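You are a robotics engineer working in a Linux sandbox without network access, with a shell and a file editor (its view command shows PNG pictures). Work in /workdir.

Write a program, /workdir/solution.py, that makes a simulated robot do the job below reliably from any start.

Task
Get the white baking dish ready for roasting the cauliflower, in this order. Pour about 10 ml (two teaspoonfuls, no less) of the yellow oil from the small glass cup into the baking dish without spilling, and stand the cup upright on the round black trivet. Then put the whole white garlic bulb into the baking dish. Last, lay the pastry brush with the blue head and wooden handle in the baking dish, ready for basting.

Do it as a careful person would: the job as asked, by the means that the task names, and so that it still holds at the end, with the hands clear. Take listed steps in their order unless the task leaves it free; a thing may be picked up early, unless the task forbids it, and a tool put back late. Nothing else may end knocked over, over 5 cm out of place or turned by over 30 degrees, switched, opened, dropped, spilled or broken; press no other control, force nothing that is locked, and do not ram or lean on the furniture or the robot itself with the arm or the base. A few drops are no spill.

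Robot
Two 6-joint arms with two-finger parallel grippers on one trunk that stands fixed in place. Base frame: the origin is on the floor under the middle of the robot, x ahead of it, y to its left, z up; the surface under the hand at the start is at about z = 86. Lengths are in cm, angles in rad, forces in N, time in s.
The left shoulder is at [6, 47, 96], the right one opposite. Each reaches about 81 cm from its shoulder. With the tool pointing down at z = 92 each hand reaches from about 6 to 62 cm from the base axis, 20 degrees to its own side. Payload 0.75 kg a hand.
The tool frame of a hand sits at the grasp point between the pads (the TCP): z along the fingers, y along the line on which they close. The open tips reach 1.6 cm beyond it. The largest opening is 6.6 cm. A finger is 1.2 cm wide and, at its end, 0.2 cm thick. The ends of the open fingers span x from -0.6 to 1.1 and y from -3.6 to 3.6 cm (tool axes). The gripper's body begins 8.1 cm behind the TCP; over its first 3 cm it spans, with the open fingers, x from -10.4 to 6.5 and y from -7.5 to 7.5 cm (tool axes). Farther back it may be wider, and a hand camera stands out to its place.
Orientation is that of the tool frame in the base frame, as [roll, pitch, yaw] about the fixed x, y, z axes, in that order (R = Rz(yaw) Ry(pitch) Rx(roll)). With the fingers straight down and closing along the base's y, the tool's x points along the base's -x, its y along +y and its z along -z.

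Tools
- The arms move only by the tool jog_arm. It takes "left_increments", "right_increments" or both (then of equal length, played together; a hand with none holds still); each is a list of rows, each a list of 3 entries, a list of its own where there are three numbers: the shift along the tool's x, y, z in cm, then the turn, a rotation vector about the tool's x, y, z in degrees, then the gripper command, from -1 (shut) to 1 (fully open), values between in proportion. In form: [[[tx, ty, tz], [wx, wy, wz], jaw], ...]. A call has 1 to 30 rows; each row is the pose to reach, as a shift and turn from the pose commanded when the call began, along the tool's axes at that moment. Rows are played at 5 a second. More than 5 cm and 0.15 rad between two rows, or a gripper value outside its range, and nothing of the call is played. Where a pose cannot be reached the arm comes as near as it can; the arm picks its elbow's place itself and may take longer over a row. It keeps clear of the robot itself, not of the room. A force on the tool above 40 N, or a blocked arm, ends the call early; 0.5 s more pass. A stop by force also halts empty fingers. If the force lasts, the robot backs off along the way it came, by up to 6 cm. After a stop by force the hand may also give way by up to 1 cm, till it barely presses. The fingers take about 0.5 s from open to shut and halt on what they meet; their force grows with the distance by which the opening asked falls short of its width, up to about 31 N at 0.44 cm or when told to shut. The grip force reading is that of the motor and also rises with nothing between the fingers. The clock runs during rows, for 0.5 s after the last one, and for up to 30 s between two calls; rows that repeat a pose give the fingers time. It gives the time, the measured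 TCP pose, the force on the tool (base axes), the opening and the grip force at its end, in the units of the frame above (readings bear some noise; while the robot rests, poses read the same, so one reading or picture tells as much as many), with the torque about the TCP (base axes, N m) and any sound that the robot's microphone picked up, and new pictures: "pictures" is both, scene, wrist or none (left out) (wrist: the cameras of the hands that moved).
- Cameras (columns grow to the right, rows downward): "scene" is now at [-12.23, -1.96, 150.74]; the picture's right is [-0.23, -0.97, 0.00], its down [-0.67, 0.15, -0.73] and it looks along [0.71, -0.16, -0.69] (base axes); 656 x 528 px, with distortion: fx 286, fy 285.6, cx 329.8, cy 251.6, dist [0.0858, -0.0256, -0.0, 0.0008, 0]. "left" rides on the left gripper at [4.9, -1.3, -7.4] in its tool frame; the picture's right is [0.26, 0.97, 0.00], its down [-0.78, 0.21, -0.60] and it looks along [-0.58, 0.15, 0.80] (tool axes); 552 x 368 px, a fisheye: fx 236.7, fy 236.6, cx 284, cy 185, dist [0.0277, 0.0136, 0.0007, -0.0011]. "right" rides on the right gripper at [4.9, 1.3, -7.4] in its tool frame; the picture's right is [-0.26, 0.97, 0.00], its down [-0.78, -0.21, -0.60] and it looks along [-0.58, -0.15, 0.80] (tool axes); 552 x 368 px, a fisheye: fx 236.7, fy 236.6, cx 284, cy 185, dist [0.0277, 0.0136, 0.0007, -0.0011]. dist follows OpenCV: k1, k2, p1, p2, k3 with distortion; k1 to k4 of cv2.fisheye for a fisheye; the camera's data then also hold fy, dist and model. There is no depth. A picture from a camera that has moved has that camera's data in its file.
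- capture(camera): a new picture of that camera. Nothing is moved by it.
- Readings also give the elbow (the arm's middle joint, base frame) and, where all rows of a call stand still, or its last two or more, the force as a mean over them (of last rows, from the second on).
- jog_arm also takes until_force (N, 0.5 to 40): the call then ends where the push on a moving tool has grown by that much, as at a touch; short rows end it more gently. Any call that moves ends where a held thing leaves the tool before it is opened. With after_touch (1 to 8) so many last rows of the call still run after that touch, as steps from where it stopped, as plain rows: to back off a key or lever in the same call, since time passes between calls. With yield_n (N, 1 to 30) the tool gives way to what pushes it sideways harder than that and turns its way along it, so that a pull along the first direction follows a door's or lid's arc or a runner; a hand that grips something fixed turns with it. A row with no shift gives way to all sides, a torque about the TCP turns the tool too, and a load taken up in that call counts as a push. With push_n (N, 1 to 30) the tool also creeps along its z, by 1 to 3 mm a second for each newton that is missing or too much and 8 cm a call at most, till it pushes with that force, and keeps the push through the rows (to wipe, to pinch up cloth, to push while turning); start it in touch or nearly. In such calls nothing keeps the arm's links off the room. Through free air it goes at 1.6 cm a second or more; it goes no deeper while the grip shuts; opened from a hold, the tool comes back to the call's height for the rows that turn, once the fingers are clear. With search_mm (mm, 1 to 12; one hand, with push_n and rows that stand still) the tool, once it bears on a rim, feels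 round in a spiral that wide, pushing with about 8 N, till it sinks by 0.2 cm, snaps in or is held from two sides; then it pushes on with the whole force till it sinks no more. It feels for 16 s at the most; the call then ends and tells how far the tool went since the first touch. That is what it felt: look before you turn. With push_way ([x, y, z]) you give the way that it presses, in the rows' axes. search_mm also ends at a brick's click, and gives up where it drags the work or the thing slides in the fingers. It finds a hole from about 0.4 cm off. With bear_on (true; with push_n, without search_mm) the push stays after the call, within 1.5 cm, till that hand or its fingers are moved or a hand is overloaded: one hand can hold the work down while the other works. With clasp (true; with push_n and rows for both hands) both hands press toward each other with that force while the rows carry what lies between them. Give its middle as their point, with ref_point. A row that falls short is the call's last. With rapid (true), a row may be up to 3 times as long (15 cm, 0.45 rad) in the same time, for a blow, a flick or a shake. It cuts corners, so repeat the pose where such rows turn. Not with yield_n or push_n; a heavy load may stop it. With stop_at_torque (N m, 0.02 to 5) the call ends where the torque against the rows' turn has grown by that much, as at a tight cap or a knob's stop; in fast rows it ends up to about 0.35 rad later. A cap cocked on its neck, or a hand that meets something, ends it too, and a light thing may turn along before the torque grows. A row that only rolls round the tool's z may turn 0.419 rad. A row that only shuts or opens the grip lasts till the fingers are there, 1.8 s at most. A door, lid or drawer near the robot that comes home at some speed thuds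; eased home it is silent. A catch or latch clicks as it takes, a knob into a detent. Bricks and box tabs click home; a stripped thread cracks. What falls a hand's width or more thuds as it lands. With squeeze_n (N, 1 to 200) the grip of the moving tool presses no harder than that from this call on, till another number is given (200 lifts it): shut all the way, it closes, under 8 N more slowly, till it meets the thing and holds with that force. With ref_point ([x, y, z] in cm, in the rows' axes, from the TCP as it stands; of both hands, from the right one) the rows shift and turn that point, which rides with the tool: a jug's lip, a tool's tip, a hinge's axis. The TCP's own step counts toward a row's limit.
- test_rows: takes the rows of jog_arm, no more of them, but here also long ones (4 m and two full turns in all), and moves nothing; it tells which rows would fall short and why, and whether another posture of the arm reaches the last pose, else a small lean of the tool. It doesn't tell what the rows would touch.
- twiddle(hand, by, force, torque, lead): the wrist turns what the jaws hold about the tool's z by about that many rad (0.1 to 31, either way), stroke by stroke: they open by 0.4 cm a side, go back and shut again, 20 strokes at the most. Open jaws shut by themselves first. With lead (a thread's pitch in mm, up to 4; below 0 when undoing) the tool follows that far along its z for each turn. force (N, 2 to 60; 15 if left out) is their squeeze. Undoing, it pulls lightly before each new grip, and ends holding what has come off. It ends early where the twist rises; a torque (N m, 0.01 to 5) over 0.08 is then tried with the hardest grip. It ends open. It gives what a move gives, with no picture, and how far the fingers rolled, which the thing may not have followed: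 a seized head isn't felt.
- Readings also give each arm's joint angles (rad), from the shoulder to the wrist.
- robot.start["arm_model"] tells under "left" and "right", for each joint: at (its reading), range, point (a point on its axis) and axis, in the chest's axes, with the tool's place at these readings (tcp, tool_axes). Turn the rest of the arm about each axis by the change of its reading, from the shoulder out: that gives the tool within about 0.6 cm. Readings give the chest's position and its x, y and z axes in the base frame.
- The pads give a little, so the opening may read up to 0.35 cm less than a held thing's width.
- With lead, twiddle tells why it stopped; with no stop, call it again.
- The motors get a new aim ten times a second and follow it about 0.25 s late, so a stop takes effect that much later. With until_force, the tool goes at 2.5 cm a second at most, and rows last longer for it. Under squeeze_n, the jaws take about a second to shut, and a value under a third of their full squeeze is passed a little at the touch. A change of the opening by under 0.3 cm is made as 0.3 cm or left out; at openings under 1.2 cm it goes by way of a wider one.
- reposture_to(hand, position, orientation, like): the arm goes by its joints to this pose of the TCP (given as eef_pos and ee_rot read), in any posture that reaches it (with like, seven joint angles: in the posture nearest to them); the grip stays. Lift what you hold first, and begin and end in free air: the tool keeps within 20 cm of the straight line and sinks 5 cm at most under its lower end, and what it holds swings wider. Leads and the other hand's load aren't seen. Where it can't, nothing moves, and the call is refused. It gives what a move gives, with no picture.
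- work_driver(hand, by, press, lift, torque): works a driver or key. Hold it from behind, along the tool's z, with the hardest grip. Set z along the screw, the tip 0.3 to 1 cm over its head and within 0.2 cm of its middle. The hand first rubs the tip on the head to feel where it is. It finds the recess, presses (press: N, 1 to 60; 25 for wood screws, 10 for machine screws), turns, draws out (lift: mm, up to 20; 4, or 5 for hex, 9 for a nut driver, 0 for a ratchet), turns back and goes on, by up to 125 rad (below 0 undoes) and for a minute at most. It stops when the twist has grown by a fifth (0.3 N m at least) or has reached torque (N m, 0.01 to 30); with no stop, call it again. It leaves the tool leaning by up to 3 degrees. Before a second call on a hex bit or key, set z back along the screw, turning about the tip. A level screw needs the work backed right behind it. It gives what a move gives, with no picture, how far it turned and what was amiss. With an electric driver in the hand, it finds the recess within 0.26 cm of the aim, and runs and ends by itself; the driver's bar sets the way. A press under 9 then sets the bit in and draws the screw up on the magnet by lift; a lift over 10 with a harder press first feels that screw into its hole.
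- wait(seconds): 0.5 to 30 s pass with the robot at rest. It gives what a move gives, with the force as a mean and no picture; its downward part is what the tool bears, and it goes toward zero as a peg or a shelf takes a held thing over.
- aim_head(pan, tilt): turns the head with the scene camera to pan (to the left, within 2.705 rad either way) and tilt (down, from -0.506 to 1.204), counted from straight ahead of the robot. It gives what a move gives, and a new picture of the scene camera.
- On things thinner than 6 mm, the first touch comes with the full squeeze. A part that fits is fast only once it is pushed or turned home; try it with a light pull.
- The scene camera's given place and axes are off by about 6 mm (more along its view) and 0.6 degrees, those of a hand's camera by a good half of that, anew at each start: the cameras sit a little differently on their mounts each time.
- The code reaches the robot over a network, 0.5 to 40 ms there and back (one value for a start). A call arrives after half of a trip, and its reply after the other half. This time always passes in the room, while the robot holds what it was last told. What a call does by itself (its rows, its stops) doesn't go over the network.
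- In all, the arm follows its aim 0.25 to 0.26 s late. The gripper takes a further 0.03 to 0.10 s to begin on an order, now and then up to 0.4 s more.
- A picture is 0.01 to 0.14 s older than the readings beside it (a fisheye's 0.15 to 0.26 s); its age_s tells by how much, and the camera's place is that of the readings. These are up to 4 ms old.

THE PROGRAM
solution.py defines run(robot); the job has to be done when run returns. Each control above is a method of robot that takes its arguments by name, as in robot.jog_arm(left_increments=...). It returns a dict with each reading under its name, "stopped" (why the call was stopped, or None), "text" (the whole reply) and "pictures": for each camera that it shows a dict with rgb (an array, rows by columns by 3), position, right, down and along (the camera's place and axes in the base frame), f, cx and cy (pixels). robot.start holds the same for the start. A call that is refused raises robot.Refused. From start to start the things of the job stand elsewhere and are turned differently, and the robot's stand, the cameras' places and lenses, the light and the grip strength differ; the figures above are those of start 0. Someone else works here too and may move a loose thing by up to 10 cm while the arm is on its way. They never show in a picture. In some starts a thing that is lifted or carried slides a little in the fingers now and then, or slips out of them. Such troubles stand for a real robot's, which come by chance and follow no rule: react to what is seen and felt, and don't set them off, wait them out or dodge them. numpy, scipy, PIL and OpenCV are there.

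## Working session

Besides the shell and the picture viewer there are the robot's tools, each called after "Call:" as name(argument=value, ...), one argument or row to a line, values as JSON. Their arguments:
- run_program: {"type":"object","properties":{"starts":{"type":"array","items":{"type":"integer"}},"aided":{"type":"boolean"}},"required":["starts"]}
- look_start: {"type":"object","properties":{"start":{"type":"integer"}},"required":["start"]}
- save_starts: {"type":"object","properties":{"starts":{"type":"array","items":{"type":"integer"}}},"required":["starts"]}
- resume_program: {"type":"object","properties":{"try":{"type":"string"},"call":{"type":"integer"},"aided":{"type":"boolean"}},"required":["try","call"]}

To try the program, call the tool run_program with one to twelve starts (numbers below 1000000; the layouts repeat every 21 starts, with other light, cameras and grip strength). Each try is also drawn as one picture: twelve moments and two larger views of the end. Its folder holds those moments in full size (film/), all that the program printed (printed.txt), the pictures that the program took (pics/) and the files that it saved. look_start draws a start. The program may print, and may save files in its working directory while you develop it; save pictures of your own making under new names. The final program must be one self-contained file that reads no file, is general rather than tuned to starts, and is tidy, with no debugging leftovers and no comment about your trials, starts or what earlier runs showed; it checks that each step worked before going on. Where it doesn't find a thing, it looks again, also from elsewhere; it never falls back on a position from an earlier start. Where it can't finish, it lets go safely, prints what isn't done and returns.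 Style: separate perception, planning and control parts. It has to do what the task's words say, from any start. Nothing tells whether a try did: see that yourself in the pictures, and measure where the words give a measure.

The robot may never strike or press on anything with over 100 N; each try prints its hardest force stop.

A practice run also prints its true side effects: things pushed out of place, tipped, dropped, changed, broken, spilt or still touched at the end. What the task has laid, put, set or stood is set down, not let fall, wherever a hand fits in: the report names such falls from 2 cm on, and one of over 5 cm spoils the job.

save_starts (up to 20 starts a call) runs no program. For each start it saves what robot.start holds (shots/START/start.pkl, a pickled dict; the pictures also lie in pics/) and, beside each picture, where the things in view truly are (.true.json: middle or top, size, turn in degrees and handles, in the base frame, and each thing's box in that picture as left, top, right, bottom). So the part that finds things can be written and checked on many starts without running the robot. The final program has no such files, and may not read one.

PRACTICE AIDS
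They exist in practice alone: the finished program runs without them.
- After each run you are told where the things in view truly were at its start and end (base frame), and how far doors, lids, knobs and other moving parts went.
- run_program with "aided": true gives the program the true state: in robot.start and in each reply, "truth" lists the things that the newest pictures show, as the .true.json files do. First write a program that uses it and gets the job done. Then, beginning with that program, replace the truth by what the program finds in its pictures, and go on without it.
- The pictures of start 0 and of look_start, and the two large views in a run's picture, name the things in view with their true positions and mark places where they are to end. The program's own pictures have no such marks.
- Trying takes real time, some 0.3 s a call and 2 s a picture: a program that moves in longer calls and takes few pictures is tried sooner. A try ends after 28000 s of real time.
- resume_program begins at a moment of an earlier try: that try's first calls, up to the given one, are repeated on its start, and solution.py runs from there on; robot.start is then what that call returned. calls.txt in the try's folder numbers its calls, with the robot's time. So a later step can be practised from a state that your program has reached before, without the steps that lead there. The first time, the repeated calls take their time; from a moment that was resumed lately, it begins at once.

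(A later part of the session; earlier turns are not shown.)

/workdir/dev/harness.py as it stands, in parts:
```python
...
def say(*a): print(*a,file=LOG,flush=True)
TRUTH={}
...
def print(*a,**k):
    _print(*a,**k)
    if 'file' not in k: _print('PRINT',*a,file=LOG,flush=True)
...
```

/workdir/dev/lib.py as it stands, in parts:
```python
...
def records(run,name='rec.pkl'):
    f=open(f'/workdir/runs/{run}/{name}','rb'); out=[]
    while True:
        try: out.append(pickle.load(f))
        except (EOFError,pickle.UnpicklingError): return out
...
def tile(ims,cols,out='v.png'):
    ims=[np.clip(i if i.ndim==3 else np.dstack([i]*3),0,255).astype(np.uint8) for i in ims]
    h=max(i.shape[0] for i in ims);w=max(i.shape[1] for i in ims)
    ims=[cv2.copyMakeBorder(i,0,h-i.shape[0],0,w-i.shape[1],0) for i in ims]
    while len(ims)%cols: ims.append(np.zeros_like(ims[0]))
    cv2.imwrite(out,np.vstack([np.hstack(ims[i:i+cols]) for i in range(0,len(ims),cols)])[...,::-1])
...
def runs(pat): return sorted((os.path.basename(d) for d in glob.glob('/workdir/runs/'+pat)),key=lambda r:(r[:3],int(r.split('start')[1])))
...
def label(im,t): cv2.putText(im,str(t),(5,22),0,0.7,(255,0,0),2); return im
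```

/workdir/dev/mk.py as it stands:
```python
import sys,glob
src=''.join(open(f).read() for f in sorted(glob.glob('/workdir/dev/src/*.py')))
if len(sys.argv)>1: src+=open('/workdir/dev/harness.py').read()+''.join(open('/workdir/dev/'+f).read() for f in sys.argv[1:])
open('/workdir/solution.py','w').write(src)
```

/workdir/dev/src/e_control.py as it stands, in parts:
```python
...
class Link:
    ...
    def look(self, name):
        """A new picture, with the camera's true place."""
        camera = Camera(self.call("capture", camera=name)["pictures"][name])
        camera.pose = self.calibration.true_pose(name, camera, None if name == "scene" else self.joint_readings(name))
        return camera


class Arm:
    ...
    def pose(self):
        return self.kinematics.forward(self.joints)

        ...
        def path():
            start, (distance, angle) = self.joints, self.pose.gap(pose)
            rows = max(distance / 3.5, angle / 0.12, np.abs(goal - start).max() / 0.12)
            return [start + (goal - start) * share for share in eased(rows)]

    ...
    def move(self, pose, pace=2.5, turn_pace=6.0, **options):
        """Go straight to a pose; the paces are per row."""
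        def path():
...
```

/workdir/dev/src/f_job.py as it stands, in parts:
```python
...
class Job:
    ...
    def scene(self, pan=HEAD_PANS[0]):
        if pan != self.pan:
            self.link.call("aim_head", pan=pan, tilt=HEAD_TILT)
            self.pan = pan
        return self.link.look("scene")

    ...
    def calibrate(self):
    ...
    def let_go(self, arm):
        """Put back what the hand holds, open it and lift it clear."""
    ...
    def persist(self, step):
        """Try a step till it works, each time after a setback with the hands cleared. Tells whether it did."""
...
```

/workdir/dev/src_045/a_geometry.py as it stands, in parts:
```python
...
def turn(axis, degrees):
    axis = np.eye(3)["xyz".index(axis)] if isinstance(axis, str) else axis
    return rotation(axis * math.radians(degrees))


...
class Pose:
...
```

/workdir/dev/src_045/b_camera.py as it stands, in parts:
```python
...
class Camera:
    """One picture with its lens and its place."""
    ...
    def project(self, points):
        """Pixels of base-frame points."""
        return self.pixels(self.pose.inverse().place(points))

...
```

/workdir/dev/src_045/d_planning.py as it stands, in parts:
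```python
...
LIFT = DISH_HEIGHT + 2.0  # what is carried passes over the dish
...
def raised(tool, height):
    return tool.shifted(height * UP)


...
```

View /workdir/runs/054_start520014/film.png

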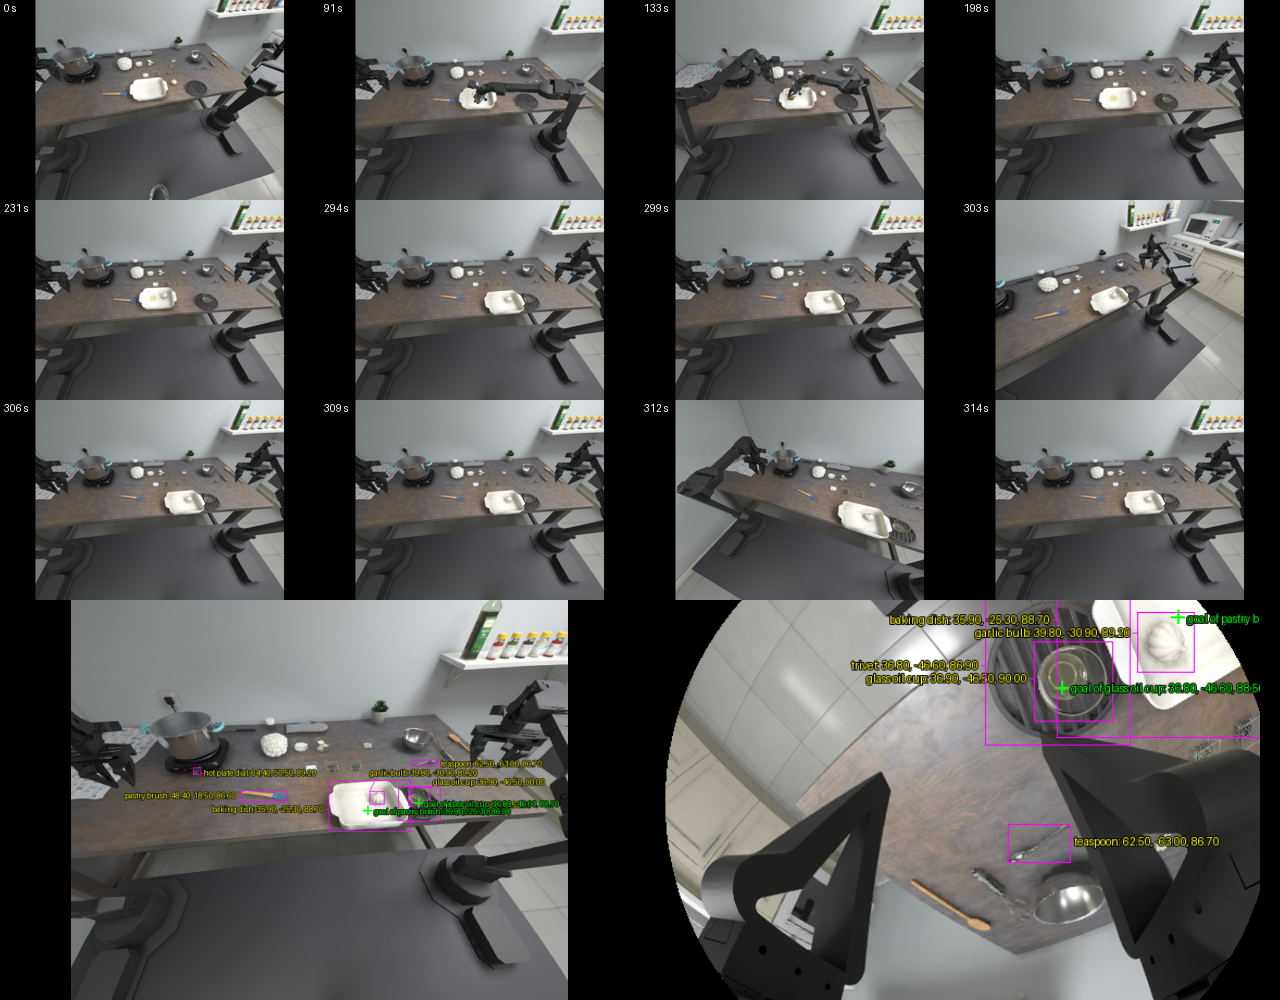

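```bash
cd /workdir/runs/054_start520014; ls pics | grep png | tr '\n' ' '; echo; awk '$1>120{printf "%s:%s:%s ", $1,$2,substr($4,1,3)}' calls.txt; cp -r /workdir/dev/src /workdir/dev/src_054; cp /workdir/solution.py /workdir/dev/final_054.py
```

```text
000_left.png 000_right.png 000_scene.png 003_scene.png 004_scene.png 006_left.png 009_left.png 011_left.png 014_left.png 016_left.png 019_left.png 023_right.png 025_right.png 028_right.png 030_right.png 033_right.png 035_right.png 038_right.png 040_right.png 043_scene.png 044_scene.png 045_scene.png 047_right.png 050_right.png 052_right.png 057_right.png 061_right.png 065_scene.png 066_right.png 068_scene.png 070_scene.png 072_left.png 073_scene.png 074_right.png 075_scene.png 077_left.png 078_scene.png 079_right.png 080_scene.png 082_left.png 083_scene.png 084_right.png 085_scene.png 087_left.png 088_scene.png 089_right.png 090_scene.png 092_left.png 093_scene.png 094_right.png 095_scene.png 097_left.png 098_scene.png 099_right.png 100_scene.png 102_left.png 103_scene.png 104_right.png 105_scene.png 107_left.png 108_scene.png 109_right.png 110_scene.png 112_left.png 113_scene.png 114_right.png 115_scene.png 117_left.png 118_scene.png 119_right.png 120_scene.png 122_left.png 123_scene.png 124_right.png 130_scene.png 131_right.png 133_right.png 135_scene.png 137_scene.png 144_scene.png 146_right.png 148_scene.png 149_scene.png 151_right.png 153_right.png 155_right.png 161_scene.png 163_scene.png 168_scene.png 169_scene.png 170_scene.png 171_scene.png 174_left.png 178_scene.png 179_scene.png 182_left.png 184_left.png 192_scene.png 195_scene.png 203_scene.png 204_scene.png 205_scene.png 206_scene.png 207_scene.png 208_scene.png 209_scene.png 210_scene.png 211_scene.png 212_scene.png 213_scene.png 214_scene.png 215_scene.png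 216_scene.png 217_scene.png 218_scene.png 219_scene.png 220_scene.png 221_scene.png 222_scene.png 223_scene.png 224_scene.png 225_scene.png 226_scene.png 227_scene.png 228_scene.png 229_scene.png 
121:176.3:jog 122:176.3:cap 123:179.0:jog 124:179.0:cap 125:181.2:jog 126:183.6:jog 127:186.1:jog 128:188.5:jog 129:191.4:jog 130:191.4:cap 131:194.5:jog 132:194.5:cap 133:197.5:jog 134:197.5:cap 135:197.8:cap 136:201.2:jog 137:201.2:cap 138:203.5:jog 139:203.5:cap 140:205.5:jog 141:205.5:cap 142:208.1:jog 143:210.6:jog 144:213.3:jog 145:216.5:jog 146:216.5:cap 147:219.2:jog 148:219.3:cap 149:221.6:jog 150:223.3:jog 151:226.3:jog 152:230.6:jog 153:230.6:cap 154:230.9:cap 155:230.9:cap 156:231.3:cap 157:236.9:jog 158:238.8:jog 159:238.9:cap 160:241.3:jog 161:245.9:jog 162:245.9:cap 163:246.2:cap 164:252.2:jog 165:254.2:jog 166:254.2:cap 167:256.3:jog 168:256.3:cap 169:258.6:jog 170:261.1:jog 171:263.9:jog 172:267.9:jog 173:269.2:jog 174:270.5:jog 175:270.6:cap 176:272.7:jog 177:276.6:jog 178:276.7:cap 179:278.8:jog 180:280.1:jog 181:283.7:jog 182:286.4:jog 183:289.6:jog 184:294.3:jog 185:294.4:cap 186:294.7:cap 187:296.0:aim 188:296.1:cap 189:297.7:aim 190:297.8:cap 191:299.1:aim 192:299.2:cap 193:299.4:cap 194:301.6:cap 195:301.9:cap 196:303.3:aim 197:303.3:cap 198:304.9:aim 199:305.0:cap 200:306.3:aim 201:306.4:cap 202:306.7:cap 203:308.9:cap 204:309.2:cap 205:310.5:aim 206:310.6:cap 207:312.2:aim 208:312.3:cap 209:313.6:aim 210:313.6:cap 211:313.9:cap 
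```

```bash
cd /workdir/dev; cat > t1.py <<'E'
from lib import *
r='054_start520014'
ims=[]
for n in ['171_scene','174_left','178_scene','179_scene','182_left','184_left','192_scene','195_scene','203_scene']:
    im=cv2.imread(f'/workdir/runs/{r}/pics/{n}.png')[...,::-1]
    if 'scene' in n: im=cv2.resize(im[130:360,130:475],None,fx=1.6,fy=1.6,interpolation=cv2.INTER_CUBIC)
    ims.append(label(np.ascontiguousarray(im),n))
tile(ims,3)
E
python t1.py
```

```text
(no output)
```

View /workdir/dev/v.png

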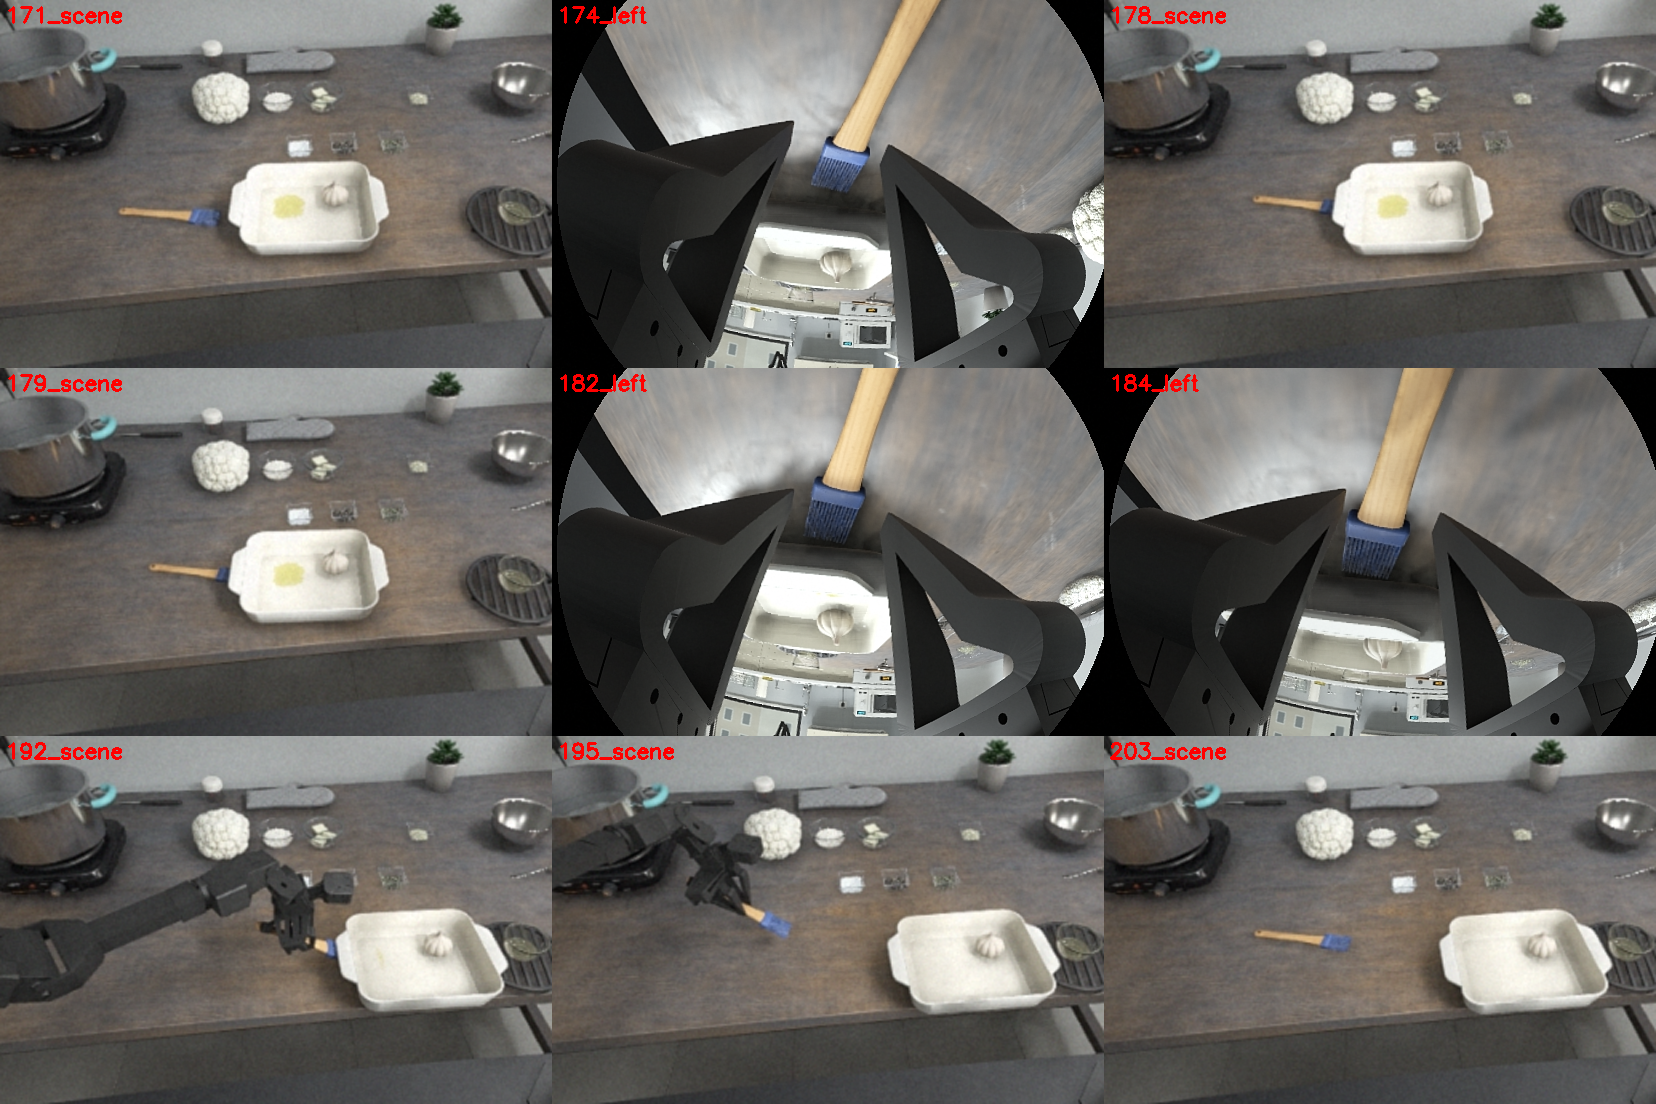

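```bash
cd /workdir/dev; cat harness.py; cat x_none.py; ls x_*.py; cat ed.py; cat marg.py | head -40
```

```text
# ---- development harness (not part of the final program)
import pickle, time, sys
LOG=open('log.txt','w')
np.set_printoptions(precision=2,suppress=True,linewidth=220)
def say(*a): print(*a,file=LOG,flush=True)
TRUTH={}
class Recorder:
    def __init__(s,robot):
        s._r=robot; s.start=robot.start; s.Refused=robot.Refused; s.f=open('rec.pkl','wb'); s.n=0; s.tag=''; s.last=robot.start
        s.put('start',{},robot.start)
    def put(s,name,kw,rep):
        f=sys._getframe(2); st=[]
        while f: st.append(f.f_code.co_name); f=f.f_back
        tag='cal' if 'calibrate' in st else s.tag or '/'.join(x for x in st[::-1] if x in vars(Job) and x not in ('persist','scene'))
        TRUTH.update({t['name']:t for t in rep.get('truth',[])})
        pickle.dump((s.n,name,tag,{k:v for k,v in kw.items() if 'increments' not in k},rep),s.f); s.f.flush()
    def __getattr__(s,name):
        def f(**kw):
            rep=getattr(s._r,name)(**kw); s.n+=1; s.last=rep; s.put(name,kw,rep)
            if rep.get('stopped'): say('STOPPED',s.n,rep['stopped'])
            if 'sound' in rep.get('text','').lower() or 'thud' in rep.get('text','').lower(): say('SOUND',s.n,[l for l in rep['text'].split('\n') if 'sound' in l.lower() or 'thud' in l.lower()])
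            return rep
        return f
def truth(rep,name):
    for t in rep.get('truth',[]):
        if t['name']==name: return t
MOVES=open('moves.pkl','wb')
_follow=Arm.follow
def follow(s,path,*a,**kw):
    b=s.joints; r=_follow(s,path,*a,**kw); g=s.kinematics.forward(path[-1]); p=s.pose; L=s.link.readings; h=s.hand
    say(f"#{s.link.robot.n} t{L['time_s']} {h[0]}",g.position.round(1),'err',(p.position-g.position).round(1),np.degrees(rotation_vector(p.axes@g.axes.T)).round(),'q',s.joints[2:].round(1),'w',s.opening,r or '')
    pickle.dump((h,b,s.joints,path[-1],s.link.joint_readings(h)-s.command,s.sense,s.jaw),MOVES); MOVES.flush()
    return r
Arm.follow=follow
def show(v):
    if isinstance(v,Pose): return f"{v.position} yaw {bearing(v.axes[:,0]):.0f} tilt {math.degrees(math.acos(np.clip(v.axes[2,2],-1,1))):.1f}"
    if isinstance(v,(tuple,list)): return '('+', '.join(show(x) for x in v[:3])+')'
    return f'{v:.2f}' if isinstance(v,float) else str(v)
FINDS=open('finds.pkl','wb'); QUAL=[]
_climb=climb
def climb(*a,**k):
    r=_climb(*a,**k); QUAL.append(r[1]); return r
def logged(name,thing):
    if name not in globals(): return
    f=globals()[name]
    def g(*a,**k):
        QUAL.clear(); t0=time.time(); r=f(*a,**k); t=TRUTH.get(thing)
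        cams=a[0] if isinstance(a[0],list) else [a[0]]
        say('   ',name,'w' if cams[0].fisheye else 's',show(r),f'q{max(QUAL,default=0):.2f} {time.time()-t0:.1f}s','| true',t and (t['centre'],t.get('yaw'),t.get('tilt')),'cup '+show(a[2]) if name=='measure_puddle' else '')
        pickle.dump((name,REC.n,[c.pose.position for c in cams],[c.pose.axes for c in cams],[(x.position,x.axes) if isinstance(x,Pose) else x for x in a[1:]],(r.position,r.axes) if isinstance(r,Pose) else r),FINDS); FINDS.flush()
        return r
    globals()[name]=g
for _n,_t in dict(find_dish='baking dish',find_trivet='trivet',find_cup='glass oil cup',find_held_cup='glass oil cup',measure_puddle='glass oil cup',find_garlic='garlic bulb',find_brush='pastry brush',find_garlic_in_dish='garlic bulb',find_brush_in_dish='pastry brush',dish_misfit='baking dish').items(): logged(_n,_t)
_take=Arm.take
def take(s,*a):
    try: _take(s,*a)
    finally: say('    take',s.opening,s.link.readings[s.hand+'_grip_force'])
Arm.take=take
_fit=Calibration.fit
def fit(s,v):
    t=time.time(); r=_fit(s,v); say('cal',r,round(time.time()-t),np.degrees(s.values[:6]),np.degrees(s.values[12:18])); np.save('cal.npy',s.values); return r
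Calibration.fit=fit
_print=print
def print(*a,**k):
    _print(*a,**k)
    if 'file' not in k: _print('PRINT',*a,file=LOG,flush=True)
_run=run
def run(robot):
    global REC
    REC=Recorder(robot); (globals().get('experiment') or _run)(REC)
x_alarm.py
x_f0.py
x_f1.py
x_flow.py
x_flow2.py
x_none.py
x_p1.py
x_plan.py
x_pour.py
x_spill.py
x_state.py
x_survey.py
def edit(p,*pairs):
    p='/workdir/dev/src/'+p; s=open(p).read()
    for a,b in pairs:
        if isinstance(a,tuple):
            i=s.index(a[0]); j=s.index(a[1],i) if a[1] else len(s); s=s[:i]+b+s[j:]
        else:
            assert s.count(a)==1,(p,a,s.count(a)); s=s.replace(a,b)
    open(p,'w').write(s)
"""margins of the finders on stored runs, from their own arguments"""
from lib import *
import lib
from collections import defaultdict
Q=[];P=[];R=defaultdict(list)
_c,_p,_s=climb,peaks,scatter
def climb(*a,**k): r=_c(*a,**k); Q.append(r[1]); return r
def scatter(*a,**k): r=_s(*a,**k); Q.append(r[1]); return r
def peaks(score,*a): P.append(score.max()); return _p(score,*a)
lib.climb,lib.peaks,lib.scatter=climb,peaks,scatter
for pat in sys.argv[1:]:
  for r in runs(pat):
    S={v[4]:v for v in survey(r)}; key=r[:3]+'_'+r[9:]; first=True
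    for name,n,_,_,args,res in finds(r):
        if name in('measure_puddle','find_brush_in_dish','dish_has_moved'): continue
        args=[Pose(*a) if isinstance(a,tuple) else a for a in args]; c=S[n][2]; Q.clear(); P.clear()
        f=getattr(lib,name)(c,*args); k=name+('_w' if c.fisheye else '_s')+(str(len(args)) if name in('find_cup','find_brush') else '')
        R[k].append((f is not None,max(Q,default=0) if Q else P[0] if P else 0,key,n))
        if name=='find_cup' and len(args)==1: R['cup ring'].append((f is not None,P[0],key,n))
        if name=='find_dish':
            R['dish fullness'].append((f is not None,P[0] if P else 0,key,n))
            if first and f is not None:
                first=False; F=finds(r); cup=next(x[5][0] for x in F if x[0]=='find_cup' and x[5] is not None)
                G=[p for p in guess_cup_places(c,f) if apart(p,(6,-47))<81]; i=[j for j,p in enumerate(G) if apart(p,cup)<5]; R['cup guess'].append((i==[0],P[-1],key,n))
                ga=next((x[5][0] for x in F if x[0]=='find_garlic' and x[5] is not None),None)
                if ga is not None:
                    G=[p for p in guess_garlic_places(c,f) if apart(p,(6,-47))<68]; i=[j for j,p in enumerate(G) if apart(p,ga)<4]; R['garlic guess'].append((i==[0],P[-1],key,n))
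for k,v in sorted(R.items()):
    ok=sorted(x[1:] for x in v if x[0]); print(k,len(v),'med %.2f'%ok[len(ok)//2][0],'low',[f'{q:.2f} {a}#{n}' for q,a,n in ok[:3]],'MISS',[f'{q:.2f} {a}#{n}' for o,q,a,n in v if not o][:6])
```

```bash
cd /workdir/dev; cat > x_swing.py <<'E'

def experiment(robot):
    job=Job(robot); job.calibrate(); job.garlic_side=1; out=[]
    def note(arm,tag):
        cams=[job.link.look('left'),job.scene()]
        out.append((tag,[(c.pose.position,c.pose.axes) for c in cams],robot.n,(arm.pose.position,arm.pose.axes),(arm.hold.held.position,arm.hold.held.axes),dict(TRUTH.get('pastry brush',{}))))
        say('NOTE',tag,TRUTH.get('pastry brush'))
        pickle.dump(out,open('swing.pkl','wb'))
    def lay(arm,goals_for,jaw):
        low=arm.pose
        arm.move(raised(low,LIFT),pace=1.2); note(arm,0)
        for angle in (12,28,-14,-32):
            tipped=Pose(low.position,low.axes@turn('y',angle))
            try:
                arm.move(raised(tipped,LIFT)); arm.move(raised(tipped,0.5),pace=1.0); arm.move(raised(tipped,LIFT)); arm.move(raised(low,LIFT)); note(arm,angle)
            except Setback as s:
                say('skip',angle,s)
                if not arm.hold: break
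        job.let_go(arm); raise SystemExit
    job.lay_in_dish=lay
    try: job.persist(job.lay_brush)
    except SystemExit: pass
E
python mk.py x_swing.py
```

```text
(no output)
```

Call:
run_program(
  starts=[2,4,6,8,9,12,13,16,19,20],
  aided=true,
)

```text
start 2: the program ran to its end; ended at 147 s after 84 calls; force stops 0; side effects: none; picture: runs/055_start2/film.png
truly, at the start (base frame, cm): glass oil cup middle [73.3, -22.0, 88.2], turned -168.0 degrees; baking dish middle [33.3, -1.5, 88.7], turned -101.0 degrees; trivet middle [39.5, -45.3, 86.9], turned -45.0 degrees; garlic bulb middle [37.6, -23.1, 88.6], turned -83.0 degrees; pastry brush middle [39.5, 22.9, 86.6], turned -163.0 degrees; hot plate dial middle [59.4, 55.5, 89.2], turned to -0.0 degrees (shut 0.0, open -240.0); seasoning dish middle [58.2, -21.8, 87.2], turned -91.0 degrees; steel pot middle [73.5, 58.5, 99.9], turned -90.0 degrees; pepper dish middle [58.8, -9.8, 87.2], turned -90.0 degrees; hot plate middle [73.4, 58.5, 89.7], turned -90.0 degrees
truly, at the end (base frame, cm): glass oil cup middle [73.3, -22.0, 88.2], turned -168.0 degrees; baking dish middle [33.3, -1.5, 88.7], turned -101.0 degrees; trivet middle [39.5, -45.3, 86.9], turned -45.0 degrees; garlic bulb middle [37.6, -23.1, 88.6], turned -83.0 degrees; pastry brush middle [37.5, 27.9, 86.6], turned -166.0 degrees; teaspoon middle [57.5, -58.0, 86.7], turned -86.0 degrees; salt dish middle [59.0, 1.0, 87.2], turned -91.0 degrees; hot plate dial middle [59.4, 55.5, 89.2], turned to -0.0 degrees (shut 0.0, open -240.0); cauliflower middle [77.6, 20.5, 91.2], turned -90.0 degrees; whisk middle [68.0, -71.5, 88.3], turned 2.0 degrees
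truly, parts that move: hot plate dial turns from 0 (shut) to -240 (open) degrees: -0 at the start, -0 to -0 on the way, -0 at the end
Setback: the brush is no longer where it was.

start 4: the program ran to its end; ended at 133 s after 75 calls; force stops 0; side effects: none; picture: runs/055_start4/film.png
truly, at the start (base frame, cm): glass oil cup middle [74.1, -18.3, 88.2], turned 172.0 degrees; baking dish middle [35.5, 10.4, 88.7], turned -174.0 degrees; trivet middle [36.5, -36.1, 86.9], turned 33.0 degrees; garlic bulb middle [35.8, -16.8, 88.6], turned -123.0 degrees; pastry brush middle [47.6, 36.7, 86.6], turned 139.0 degrees; salt dish middle [59.0, 6.0, 87.2], turned -91.0 degrees; teaspoon middle [57.5, -53.0, 86.7], turned -86.0 degrees; pepper dish middle [58.8, -4.8, 87.2], turned -90.0 degrees
truly, at the end (base frame, cm): glass oil cup middle [74.1, -18.3, 88.2], turned 172.0 degrees; baking dish middle [35.5, 10.4, 88.7], turned -174.0 degrees; trivet middle [36.5, -36.1, 86.9], turned 33.0 degrees; garlic bulb middle [35.8, -16.8, 88.6], turned -123.0 degrees; pastry brush middle [47.7, 36.6, 86.6], turned 139.0 degrees; hot plate dial middle [59.4, 60.5, 89.2], turned to -0.0 degrees (shut 0.0, open -240.0); cauliflower middle [77.6, 25.4, 91.2], turned -90.0 degrees; salt dish middle [59.0, 6.0, 87.2], turned -91.0 degrees; teaspoon middle [57.5, -53.0, 86.7], turned -86.0 degrees; steel pot middle [73.5, 63.5, 99.9], turned -90.0 degrees; hot plate middle [73.4, 63.5, 89.7], turned -90.0 degrees; whisk middle [68.0, -66.5, 88.3], turned 2.0 degrees; parmesan bowl middle [79.0, 10.6, 88.2], turned -90.0 degrees
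truly, parts that move: hot plate dial turns from 0 (shut) to -240 (open) degrees: -0 at the start, -0 to -0 on the way, -0 at the end

start 6: the program ran to its end; ended at 131 s after 75 calls; force stops 0; side effects: none; picture: runs/055_start6/film.png
truly, at the start (base frame, cm): glass oil cup middle [77.2, -23.5, 88.2], turned 100.0 degrees; baking dish middle [35.4, -1.2, 88.7], turned 0.0 degrees; trivet middle [32.6, -44.8, 86.9], turned 13.0 degrees; garlic bulb middle [32.0, -21.3, 88.6], turned -163.0 degrees; pastry brush middle [30.7, 30.9, 86.6], turned 6.0 degrees; hot plate dial middle [59.4, 55.5, 89.2], turned to -0.0 degrees (shut 0.0, open -240.0); seasoning dish middle [58.2, -21.8, 87.2], turned -91.0 degrees; steel pot middle [73.5, 58.5, 99.9], turned -90.0 degrees; pepper dish middle [58.8, -9.8, 87.2], turned -90.0 degrees; hot plate middle [73.4, 58.5, 89.7], turned -90.0 degrees
truly, at the end (base frame, cm): glass oil cup middle [77.2, -23.5, 88.2], turned 100.0 degrees; baking dish middle [35.4, -1.2, 88.7], turned 0.0 degrees; trivet middle [32.6, -44.8, 86.9], turned 13.0 degrees; garlic bulb middle [32.0, -21.3, 88.6], turned -163.0 degrees; pastry brush middle [30.9, 30.9, 86.6], turned 5.0 degrees; teaspoon middle [57.5, -58.0, 86.7], turned -86.0 degrees; hot plate dial middle [59.4, 55.5, 89.2], turned to -0.0 degrees (shut 0.0, open -240.0); salt dish middle [59.0, 1.0, 87.2], turned -91.0 degrees; whisk middle [68.0, -71.5, 88.3], turned 2.0 degrees
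truly, parts that move: hot plate dial turns from 0 (shut) to -240 (open) degrees: -0 at the start, -0 to -0 on the way, -0 at the end

start 8: the program ran to its end; ended at 135 s after 75 calls; force stops 0; side effects: none; picture: runs/055_start8/film.png
truly, at the start (base frame, cm): glass oil cup middle [72.7, -23.3, 88.2], turned -14.0 degrees; baking dish middle [34.9, -8.9, 88.7], turned 174.0 degrees; trivet middle [41.8, -47.2, 86.9], turned -14.0 degrees; garlic bulb middle [33.6, -28.2, 88.6], turned 72.0 degrees; pastry brush middle [43.1, 18.0, 86.6], turned 161.0 degrees; hot plate dial middle [59.4, 50.5, 89.2], turned to -0.0 degrees (shut 0.0, open -240.0); steel pot middle [73.5, 53.5, 99.9], turned -90.0 degrees; seasoning dish middle [58.2, -26.9, 87.2], turned -91.0 degrees; hot plate middle [73.4, 53.5, 89.7], turned -90.0 degrees; pepper dish middle [58.8, -14.8, 87.2], turned -90.0 degrees
truly, at the end (base frame, cm): glass oil cup middle [72.7, -23.3, 88.2], turned -14.0 degrees; baking dish middle [34.9, -8.9, 88.7], turned 174.0 degrees; trivet middle [41.8, -47.2, 86.9], turned -14.0 degrees; garlic bulb middle [33.6, -28.2, 88.6], turned 72.0 degrees; pastry brush middle [43.5, 18.5, 86.6], turned 162.0 degrees; salt dish middle [59.0, -4.0, 87.2], turned -91.0 degrees; cauliflower middle [77.6, 15.4, 91.2], turned -90.0 degrees; teaspoon middle [57.5, -63.0, 86.7], turned -86.0 degrees; hot plate dial middle [59.4, 50.5, 89.2], turned to -0.0 degrees (shut 0.0, open -240.0); pepper dish middle [58.8, -14.8, 87.2], turned -90.0 degrees; parmesan bowl middle [79.0, 0.6, 88.2], turned -90.0 degrees
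truly, parts that move: hot plate dial turns from 0 (shut) to -240 (open) degrees: -0 at the start, -0 to -0 on the way, -0 at the end

start 9: the program ran to its end; ended at 79 s after 44 calls; force stops 0; side effects: none; picture: runs/055_start9/film.png
truly, at the start (base frame, cm): glass oil cup middle [78.8, -28.2, 88.2], turned 127.0 degrees; baking dish middle [36.2, -12.8, 88.7], turned 173.0 degrees; trivet middle [41.0, -50.5, 86.9], turned -9.0 degrees; garlic bulb middle [34.5, -30.3, 88.6], turned -168.0 degrees; pastry brush middle [34.5, 28.2, 86.6], turned -82.0 degrees; hot plate dial middle [59.4, 50.5, 89.2], turned to -0.0 degrees (shut 0.0, open -240.0); steel pot middle [73.5, 53.5, 99.9], turned -90.0 degrees; seasoning dish middle [58.2, -26.9, 87.2], turned -91.0 degrees; hot plate middle [73.4, 53.5, 89.7], turned -90.0 degrees; teaspoon middle [57.5, -63.0, 86.7], turned -86.0 degrees; pepper dish middle [58.8, -14.8, 87.2], turned -90.0 degrees
truly, at the end (base frame, cm): glass oil cup middle [78.8, -28.2, 88.2], turned 127.0 degrees; baking dish middle [36.2, -12.8, 88.7], turned 173.0 degrees; trivet middle [41.0, -50.5, 86.9], turned -9.0 degrees; garlic bulb middle [34.5, -30.3, 88.6], turned -168.0 degrees; pastry brush middle [34.5, 28.2, 86.6], turned -82.0 degrees; hot plate dial middle [59.4, 50.5, 89.2], turned to -0.0 degrees (shut 0.0, open -240.0); teaspoon middle [57.5, -63.0, 86.7], turned -86.0 degrees; steel pot middle [73.5, 53.5, 99.9], turned -90.0 degrees
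truly, parts that move: hot plate dial turns from 0 (shut) to -240 (open) degrees: -0 at the start, -0 to -0 on the way, -0 at the end
Setback: the brush is out of reach.
Setback: the brush is out of reach.
Setback: the brush is out of reach.
Setback: the brush is out of reach.
Setback: the brush is out of reach.

start 12: the program ran to its end; ended at 141 s after 77 calls; force stops 0; side effects: none; picture: runs/055_start12/film.png
truly, at the start (base frame, cm): glass oil cup middle [73.1, -34.8, 88.2], turned -82.0 degrees; baking dish middle [42.5, -4.7, 88.7], turned 87.0 degrees; trivet middle [36.8, -45.4, 86.9], turned 167.0 degrees; garlic bulb middle [47.5, -28.1, 88.6], turned 145.0 degrees; pastry brush middle [45.6, 24.0, 86.6], turned -102.0 degrees; seasoning dish middle [63.2, -26.9, 87.2], turned -91.0 degrees; pepper dish middle [63.8, -14.8, 87.2], turned -90.0 degrees; salt dish middle [64.0, -4.0, 87.2], turned -91.0 degrees
truly, at the end (base frame, cm): glass oil cup middle [73.1, -34.8, 88.2], turned -82.0 degrees; baking dish middle [42.5, -4.7, 88.7], turned 87.0 degrees; trivet middle [36.8, -45.4, 86.9], turned 167.0 degrees; garlic bulb middle [47.5, -28.1, 88.6], turned 145.0 degrees; pastry brush middle [45.6, 23.8, 86.6], turned -102.0 degrees; salt dish middle [64.0, -4.0, 87.2], turned -91.0 degrees; hot plate dial middle [64.4, 50.5, 89.2], turned to -0.0 degrees (shut 0.0, open -240.0); cauliflower middle [82.6, 15.4, 91.2], turned -90.0 degrees; teaspoon middle [62.5, -63.0, 86.7], turned -86.0 degrees; pepper dish middle [63.8, -14.8, 87.2], turned -90.0 degrees
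truly, parts that move: hot plate dial turns from 0 (shut) to -240 (open) degrees: -0 at the start, -0 to -0 on the way, -0 at the end

start 13: the program ran to its end; ended at 139 s after 77 calls; force stops 0; side effects: none; picture: runs/055_start13/film.png
truly, at the start (base frame, cm): glass oil cup middle [74.8, -22.3, 88.2], turned 58.0 degrees; baking dish middle [38.0, -1.0, 88.7], turned -90.0 degrees; trivet middle [38.8, -41.4, 86.9], turned 154.0 degrees; garlic bulb middle [38.0, -24.3, 88.6], turned 14.0 degrees; pastry brush middle [48.7, 21.8, 86.6], turned 166.0 degrees; seasoning dish middle [58.2, -21.8, 87.2], turned -91.0 degrees; salt dish middle [59.0, 1.0, 87.2], turned -91.0 degrees; pepper dish middle [58.8, -9.8, 87.2], turned -90.0 degrees
truly, at the end (base frame, cm): glass oil cup middle [74.8, -22.3, 88.2], turned 58.0 degrees; baking dish middle [38.0, -1.0, 88.7], turned -90.0 degrees; trivet middle [38.8, -41.4, 86.9], turned 154.0 degrees; garlic bulb middle [38.0, -24.3, 88.6], turned 14.0 degrees; pastry brush middle [48.6, 21.7, 86.6], turned 166.0 degrees; salt dish middle [59.0, 1.0, 87.2], turned -91.0 degrees; cauliflower middle [77.6, 20.5, 91.2], turned -90.0 degrees; teaspoon middle [57.5, -58.0, 86.7], turned -86.0 degrees; pepper dish middle [58.8, -9.8, 87.2], turned -90.0 degrees; hot plate dial middle [59.4, 55.5, 89.2], turned to -0.0 degrees (shut 0.0, open -240.0); parmesan bowl middle [79.0, 5.7, 88.2], turned -90.0 degrees; butter bowl middle [78.0, -6.9, 88.1], turned -90.0 degrees; whisk middle [68.0, -71.5, 88.3], turned 2.0 degrees; steel pot middle [73.5, 58.5, 99.9], turned -90.0 degrees
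truly, parts that move: hot plate dial turns from 0 (shut) to -240 (open) degrees: -0 at the start, -0 to -0 on the way, -0 at the end

start 16: the program ran to its end; ended at 138 s after 75 calls; force stops 0; side effects: none; picture: runs/055_start16/film.png
truly, at the start (base frame, cm): glass oil cup middle [69.1, -18.2, 88.2], turned -83.0 degrees; baking dish middle [37.0, 3.0, 88.7], turned -83.0 degrees; trivet middle [31.5, -34.7, 86.9], turned -12.0 degrees; garlic bulb middle [32.3, -18.6, 88.6], turned -110.0 degrees; pastry brush middle [35.1, 34.5, 86.6], turned 74.0 degrees; salt dish middle [59.0, 6.0, 87.2], turned -91.0 degrees; pepper dish middle [58.8, -4.8, 87.2], turned -90.0 degrees; teaspoon middle [57.5, -53.0, 86.7], turned -86.0 degrees
truly, at the end (base frame, cm): glass oil cup middle [69.1, -18.2, 88.2], turned -83.0 degrees; baking dish middle [37.0, 3.0, 88.7], turned -83.0 degrees; trivet middle [31.5, -34.7, 86.9], turned -12.0 degrees; garlic bulb middle [32.3, -18.6, 88.6], turned -110.0 degrees; pastry brush middle [35.3, 34.9, 86.6], turned 72.0 degrees; hot plate dial middle [59.4, 60.5, 89.2], turned to -0.0 degrees (shut 0.0, open -240.0); teaspoon middle [57.5, -53.0, 86.7], turned -86.0 degrees; salt dish middle [59.0, 6.0, 87.2], turned -91.0 degrees; whisk middle [68.0, -66.5, 88.3], turned 2.0 degrees; cauliflower middle [77.6, 25.4, 91.2], turned -90.0 degrees
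truly, parts that move: hot plate dial turns from 0 (shut) to -240 (open) degrees: -0 at the start, -0 to -0 on the way, -0 at the end

start 19: the program ran to its end; ended at 149 s after 86 calls; force stops 0; side effects: none; picture: runs/055_start19/film.png
truly, at the start (base frame, cm): glass oil cup middle [68.0, -27.0, 88.2], turned -26.0 degrees; baking dish middle [38.6, -11.2, 88.7], turned 1.0 degrees; trivet middle [40.0, -48.2, 86.9], turned -27.0 degrees; garlic bulb middle [29.5, -28.8, 88.6], turned 68.0 degrees; pastry brush middle [51.3, 18.1, 86.6], turned 171.0 degrees; hot plate dial middle [59.4, 50.5, 89.2], turned to -0.0 degrees (shut 0.0, open -240.0); seasoning dish middle [58.2, -26.9, 87.2], turned -91.0 degrees; steel pot middle [73.5, 53.5, 99.9], turned -90.0 degrees; pepper dish middle [58.8, -14.8, 87.2], turned -90.0 degrees; hot plate middle [73.4, 53.5, 89.7], turned -90.0 degrees; salt dish middle [59.0, -4.0, 87.2], turned -91.0 degrees
truly, at the end (base frame, cm): glass oil cup middle [68.0, -27.0, 88.2], turned -26.0 degrees; baking dish middle [38.6, -11.2, 88.7], turned 1.0 degrees; trivet middle [40.0, -48.2, 86.9], turned -27.0 degrees; garlic bulb middle [29.5, -28.8, 88.6], turned 68.0 degrees; pastry brush middle [47.5, 22.8, 86.6], turned 165.0 degrees; hot plate dial middle [59.4, 50.5, 89.2], turned to -0.0 degrees (shut 0.0, open -240.0); salt dish middle [59.0, -4.0, 87.2], turned -91.0 degrees; cauliflower middle [77.6, 15.4, 91.2], turned -90.0 degrees; teaspoon middle [57.5, -63.0, 86.7], turned -86.0 degrees; steel pot middle [73.5, 53.5, 99.9], turned -90.0 degrees; parmesan bowl middle [79.0, 0.6, 88.2], turned -90.0 degrees; hot plate middle [73.4, 53.5, 89.7], turned -90.0 degrees; pepper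 dish middle [58.8, -14.8, 87.2], turned -90.0 degrees
truly, parts that move: hot plate dial turns from 0 (shut) to -240 (open) degrees: -0 at the start, -0 to -0 on the way, -0 at the end
Setback: the brush is no longer where it was.

start 20: the program ran to its end; ended at 137 s after 78 calls; force stops 0; side effects: none; picture: runs/055_start20/film.png
truly, at the start (base frame, cm): glass oil cup middle [67.1, -15.8, 88.2], turned 178.0 degrees; baking dish middle [36.3, 2.3, 88.7], turned -167.0 degrees; trivet middle [48.9, -36.4, 86.9], turned 173.0 degrees; garlic bulb middle [30.0, -20.8, 88.6], turned -27.0 degrees; pastry brush middle [48.2, 24.9, 86.6], turned -8.0 degrees; seasoning dish middle [58.2, -21.8, 87.2], turned -91.0 degrees; pepper dish middle [58.8, -9.8, 87.2], turned -90.0 degrees; salt dish middle [59.0, 1.0, 87.2], turned -91.0 degrees
truly, at the end (base frame, cm): glass oil cup middle [67.1, -15.8, 88.2], turned 178.0 degrees; baking dish middle [36.3, 2.3, 88.7], turned -167.0 degrees; trivet middle [48.9, -36.4, 86.9], turned 173.0 degrees; garlic bulb middle [30.0, -20.8, 88.6], turned -27.0 degrees; pastry brush middle [56.2, 19.9, 86.6], turned -11.0 degrees; salt dish middle [59.0, 1.0, 87.2], turned -91.0 degrees; cauliflower middle [77.6, 20.5, 91.2], turned -90.0 degrees; parmesan bowl middle [79.0, 5.7, 88.2], turned -90.0 degrees; pepper dish middle [58.8, -9.8, 87.2], turned -90.0 degrees; hot plate dial middle [59.4, 55.5, 89.2], turned to -0.0 degrees (shut 0.0, open -240.0); teaspoon middle [57.5, -58.0, 86.7], turned -86.0 degrees; butter bowl middle [78.0, -6.9, 88.1], turned -90.0 degrees; butter pat middle [80.4, -6.1, 88.2]; butter pat middle [78.2, -8.5, 87.6]; steel pot middle [73.5, 58.5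, 99.9], turned -90.0 degrees; hot plate middle [73.4, 58.5, 89.7], turned -90.0 degrees
truly, parts that move: hot plate dial turns from 0 (shut) to -240 (open) degrees: -0 at the start, -0 to -0 on the way, -0 at the end
Setback: the brush is no longer where it was.
```

```bash
cd /workdir/dev; grep -h NOTE ../runs/055_start2/log.txt | cut -c1-260 | head -3; cat > sw.py <<'E'
from lib import *
def load(pat):
    D=[]
    for r in runs(pat):
        if not os.path.exists(f'/workdir/runs/{r}/swing.pkl'): continue
        R={x[0]:x for x in records(r)}
        for tag,poses,n,tool,held,t in pickle.load(open(f'/workdir/runs/{r}/swing.pkl','rb')):
            cams=[Camera(R[n-1][4]['pictures']['left']),Camera(R[n][4]['pictures']['scene'])]
            for c,p in zip(cams,poses): c.pose=Pose(*p)
            D.append((r[9:],tag,cams,Pose(*tool),Pose(*held),t))
    return D
if __name__=='__main__':
    D=load('055_*'); ims=[]
    for r,tag,cams,tool,held,t in D:
        print(r,tag,t.get('tilt'),t.get('size'),np.array(t.get('centre'))-(tool@held).position, held.position)
        if r in('2','8','12','19'):
            ims.append(label(cv2.resize(cams[0].rgb,None,fx=.58,fy=.58),f'{r} {tag}'))
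    for r,tag,cams,tool,held,t in D:
        if r in('2','12'):
            u=cams[1].project(tool.position).astype(int); ims.append(label(cv2.resize(cams[1].rgb[u[1]-53:u[1]+53,u[0]-80:u[0]+80],None,fx=2,fy=2),f'{r} {tag}'))
    tile(ims,5)
E
python sw.py
```

```text
NOTE 0 {'name': 'pastry brush', 'centre': [37.4, 28.0, 93.9], 'size': [20.6, 3.6, 1.1], 'yaw': -165.0, 'tilt': 0, 'foot_top_z': [93.3, 94.6], 'handles': [[41.2, 29.0, 93.9]]}
NOTE 12 {'name': 'pastry brush', 'centre': [37.5, 27.9, 94.3], 'size': [20.6, 3.6, 1.1], 'yaw': -164.0, 'tilt': 8, 'foot_top_z': [92.3, 96.3], 'handles': [[41.2, 29.0, 94.7]]}
NOTE 28 {'name': 'pastry brush', 'centre': [37.3, 27.9, 94.7], 'size': [20.6, 3.6, 1.1], 'yaw': -164.0, 'tilt': 21, 'foot_top_z': [90.4, 98.9], 'handles': [[40.8, 28.8, 96.0]]}
2 0 0 [20.6, 3.6, 1.1] [-0.49  0.27  0.51] [-0.93 -0.06  1.59]
2 12 8 [20.6, 3.6, 1.1] [-0.58  0.15  0.84] [-0.93 -0.06  1.59]
2 28 21 [20.6, 3.6, 1.1] [-0.68  0.22  1.28] [-0.93 -0.06  1.59]
2 -14 13 [20.6, 3.6, 1.1] [-0.56  0.22  0.17] [-0.93 -0.06  1.59]
2 -32 30 [20.6, 3.6, 1.1] [-0.85  0.05 -0.33] [-0.93 -0.06  1.59]
4 0 1 [20.6, 3.6, 1.1] [-0.68  0.73  0.5 ] [-1.    0.12  1.54]
4 12 9 [20.6, 3.6, 1.1] [-0.67  0.76  0.79] [-1.    0.12  1.54]
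4 28 21 [20.6, 3.6, 1.1] [-0.84  0.8   1.17] [-1.    0.12  1.54]
4 -14 11 [20.6, 3.6, 1.1] [-0.76  0.74  0.22] [-1.    0.12  1.54]
4 -32 31 [20.6, 3.6, 1.1] [-1.01  0.96 -0.46] [-1.    0.12  1.54]
6 0 0 [20.6, 3.6, 1.1] [-1.03  0.16  0.47] [1.12 0.   1.66]
6 12 7 [20.6, 3.6, 1.1] [-0.94  0.1   0.27] [1.12 0.   1.66]
6 28 24 [20.6, 3.6, 1.1] [-0.77  0.21 -0.3 ] [1.12 0.   1.66]
6 -14 11 [20.6, 3.6, 1.1] [-0.97  0.1   0.82] [1.12 0.   1.66]
6 -32 28 [20.6, 3.6, 1.1] [-0.65  0.18  1.32] [1.12 0.   1.66]
8 0 1 [20.6, 3.6, 1.1] [-0.7   0.35  0.49] [-0.34 -0.31  2.32]
8 12 9 [20.6, 3.6, 1.1] [-0.72  0.37  0.88] [-0.34 -0.31  2.32]
8 28 23 [20.6, 3.6, 1.1] [-0.85  0.43  1.17] [-0.34 -0.31  2.32]
8 -14 11 [20.6, 3.6, 1.1] [-0.81  0.38  0.13] [-0.34 -0.31  2.32]
8 -32 28 [20.6, 3.6, 1.1] [-1.05  0.53 -0.51] [-0.34 -0.31  2.32]
12 0 0 [20.6, 3.6, 1.1] [-0.77 -0.33  0.61] [-0.83 -0.01  2.29]
12 12 9 [20.6, 3.6, 1.1] [-0.8  -0.29  0.85] [-0.83 -0.01  2.29]
12 28 23 [20.6, 3.6, 1.1] [-0.88 -0.44  1.46] [-0.83 -0.01  2.29]
12 -14 9 [20.6, 3.6, 1.1] [-0.8  -0.31  0.2 ] [-0.83 -0.01  2.29]
12 -32 27 [20.6, 3.6, 1.1] [-0.89 -0.54 -0.42] [-0.83 -0.01  2.29]
13 0 0 [20.6, 3.6, 1.1] [ 0.36 -0.43  0.49] [-0.85  0.07  2.15]
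13 12 9 [20.6, 3.6, 1.1] [ 0.33 -0.34  0.91] [-0.85  0.07  2.15]
13 28 24 [20.6, 3.6, 1.1] [ 0.19 -0.37  1.33] [-0.85  0.07  2.15]
13 -14 10 [20.6, 3.6, 1.1] [ 0.24 -0.33  0.09] [-0.85  0.07  2.15]
13 -32 30 [20.6, 3.6, 1.1] [ 0.01 -0.34 -0.54] [-0.85  0.07  2.15]
16 0 1 [20.6, 3.6, 1.1] [-0.19  0.17  0.47] [-0.76  0.03  1.92]
16 12 7 [20.6, 3.6, 1.1] [-0.13  0.26  0.73] [-0.76  0.03  1.92]
16 28 22 [20.6, 3.6, 1.1] [-0.01  0.34  0.96] [-0.76  0.03  1.92]
16 -14 11 [20.6, 3.6, 1.1] [-0.14  0.31  0.19] [-0.76  0.03  1.92]
16 -32 30 [20.6, 3.6, 1.1] [-0.03  0.46 -0.06] [-0.76  0.03  1.92]
19 0 0 [20.6, 3.6, 1.1] [-0.69  0.26  0.51] [-0.84 -0.17  1.91]
19 12 8 [20.6, 3.6, 1.1] [-0.7   0.33  0.8 ] [-0.84 -0.17  1.91]
19 28 22 [20.6, 3.6, 1.1] [-0.81  0.43  1.16] [-0.84 -0.17  1.91]
19 -14 11 [20.6, 3.6, 1.1] [-0.75  0.32  0.24] [-0.84 -0.17  1.91]
19 -32 30 [20.6, 3.6, 1.1] [-0.96  0.47 -0.3 ] [-0.84 -0.17  1.91]
20 0 1 [20.6, 3.6, 1.1] [-0.18  0.02  0.6 ] [1.11 0.04 1.55]
20 -14 9 [20.6, 3.6, 1.1] [-0.19 -0.09  0.91] [1.11 0.04 1.55]
20 -32 27 [20.6, 3.6, 1.1] [ 0.07 -0.05  1.34] [1.11 0.04 1.55]
```

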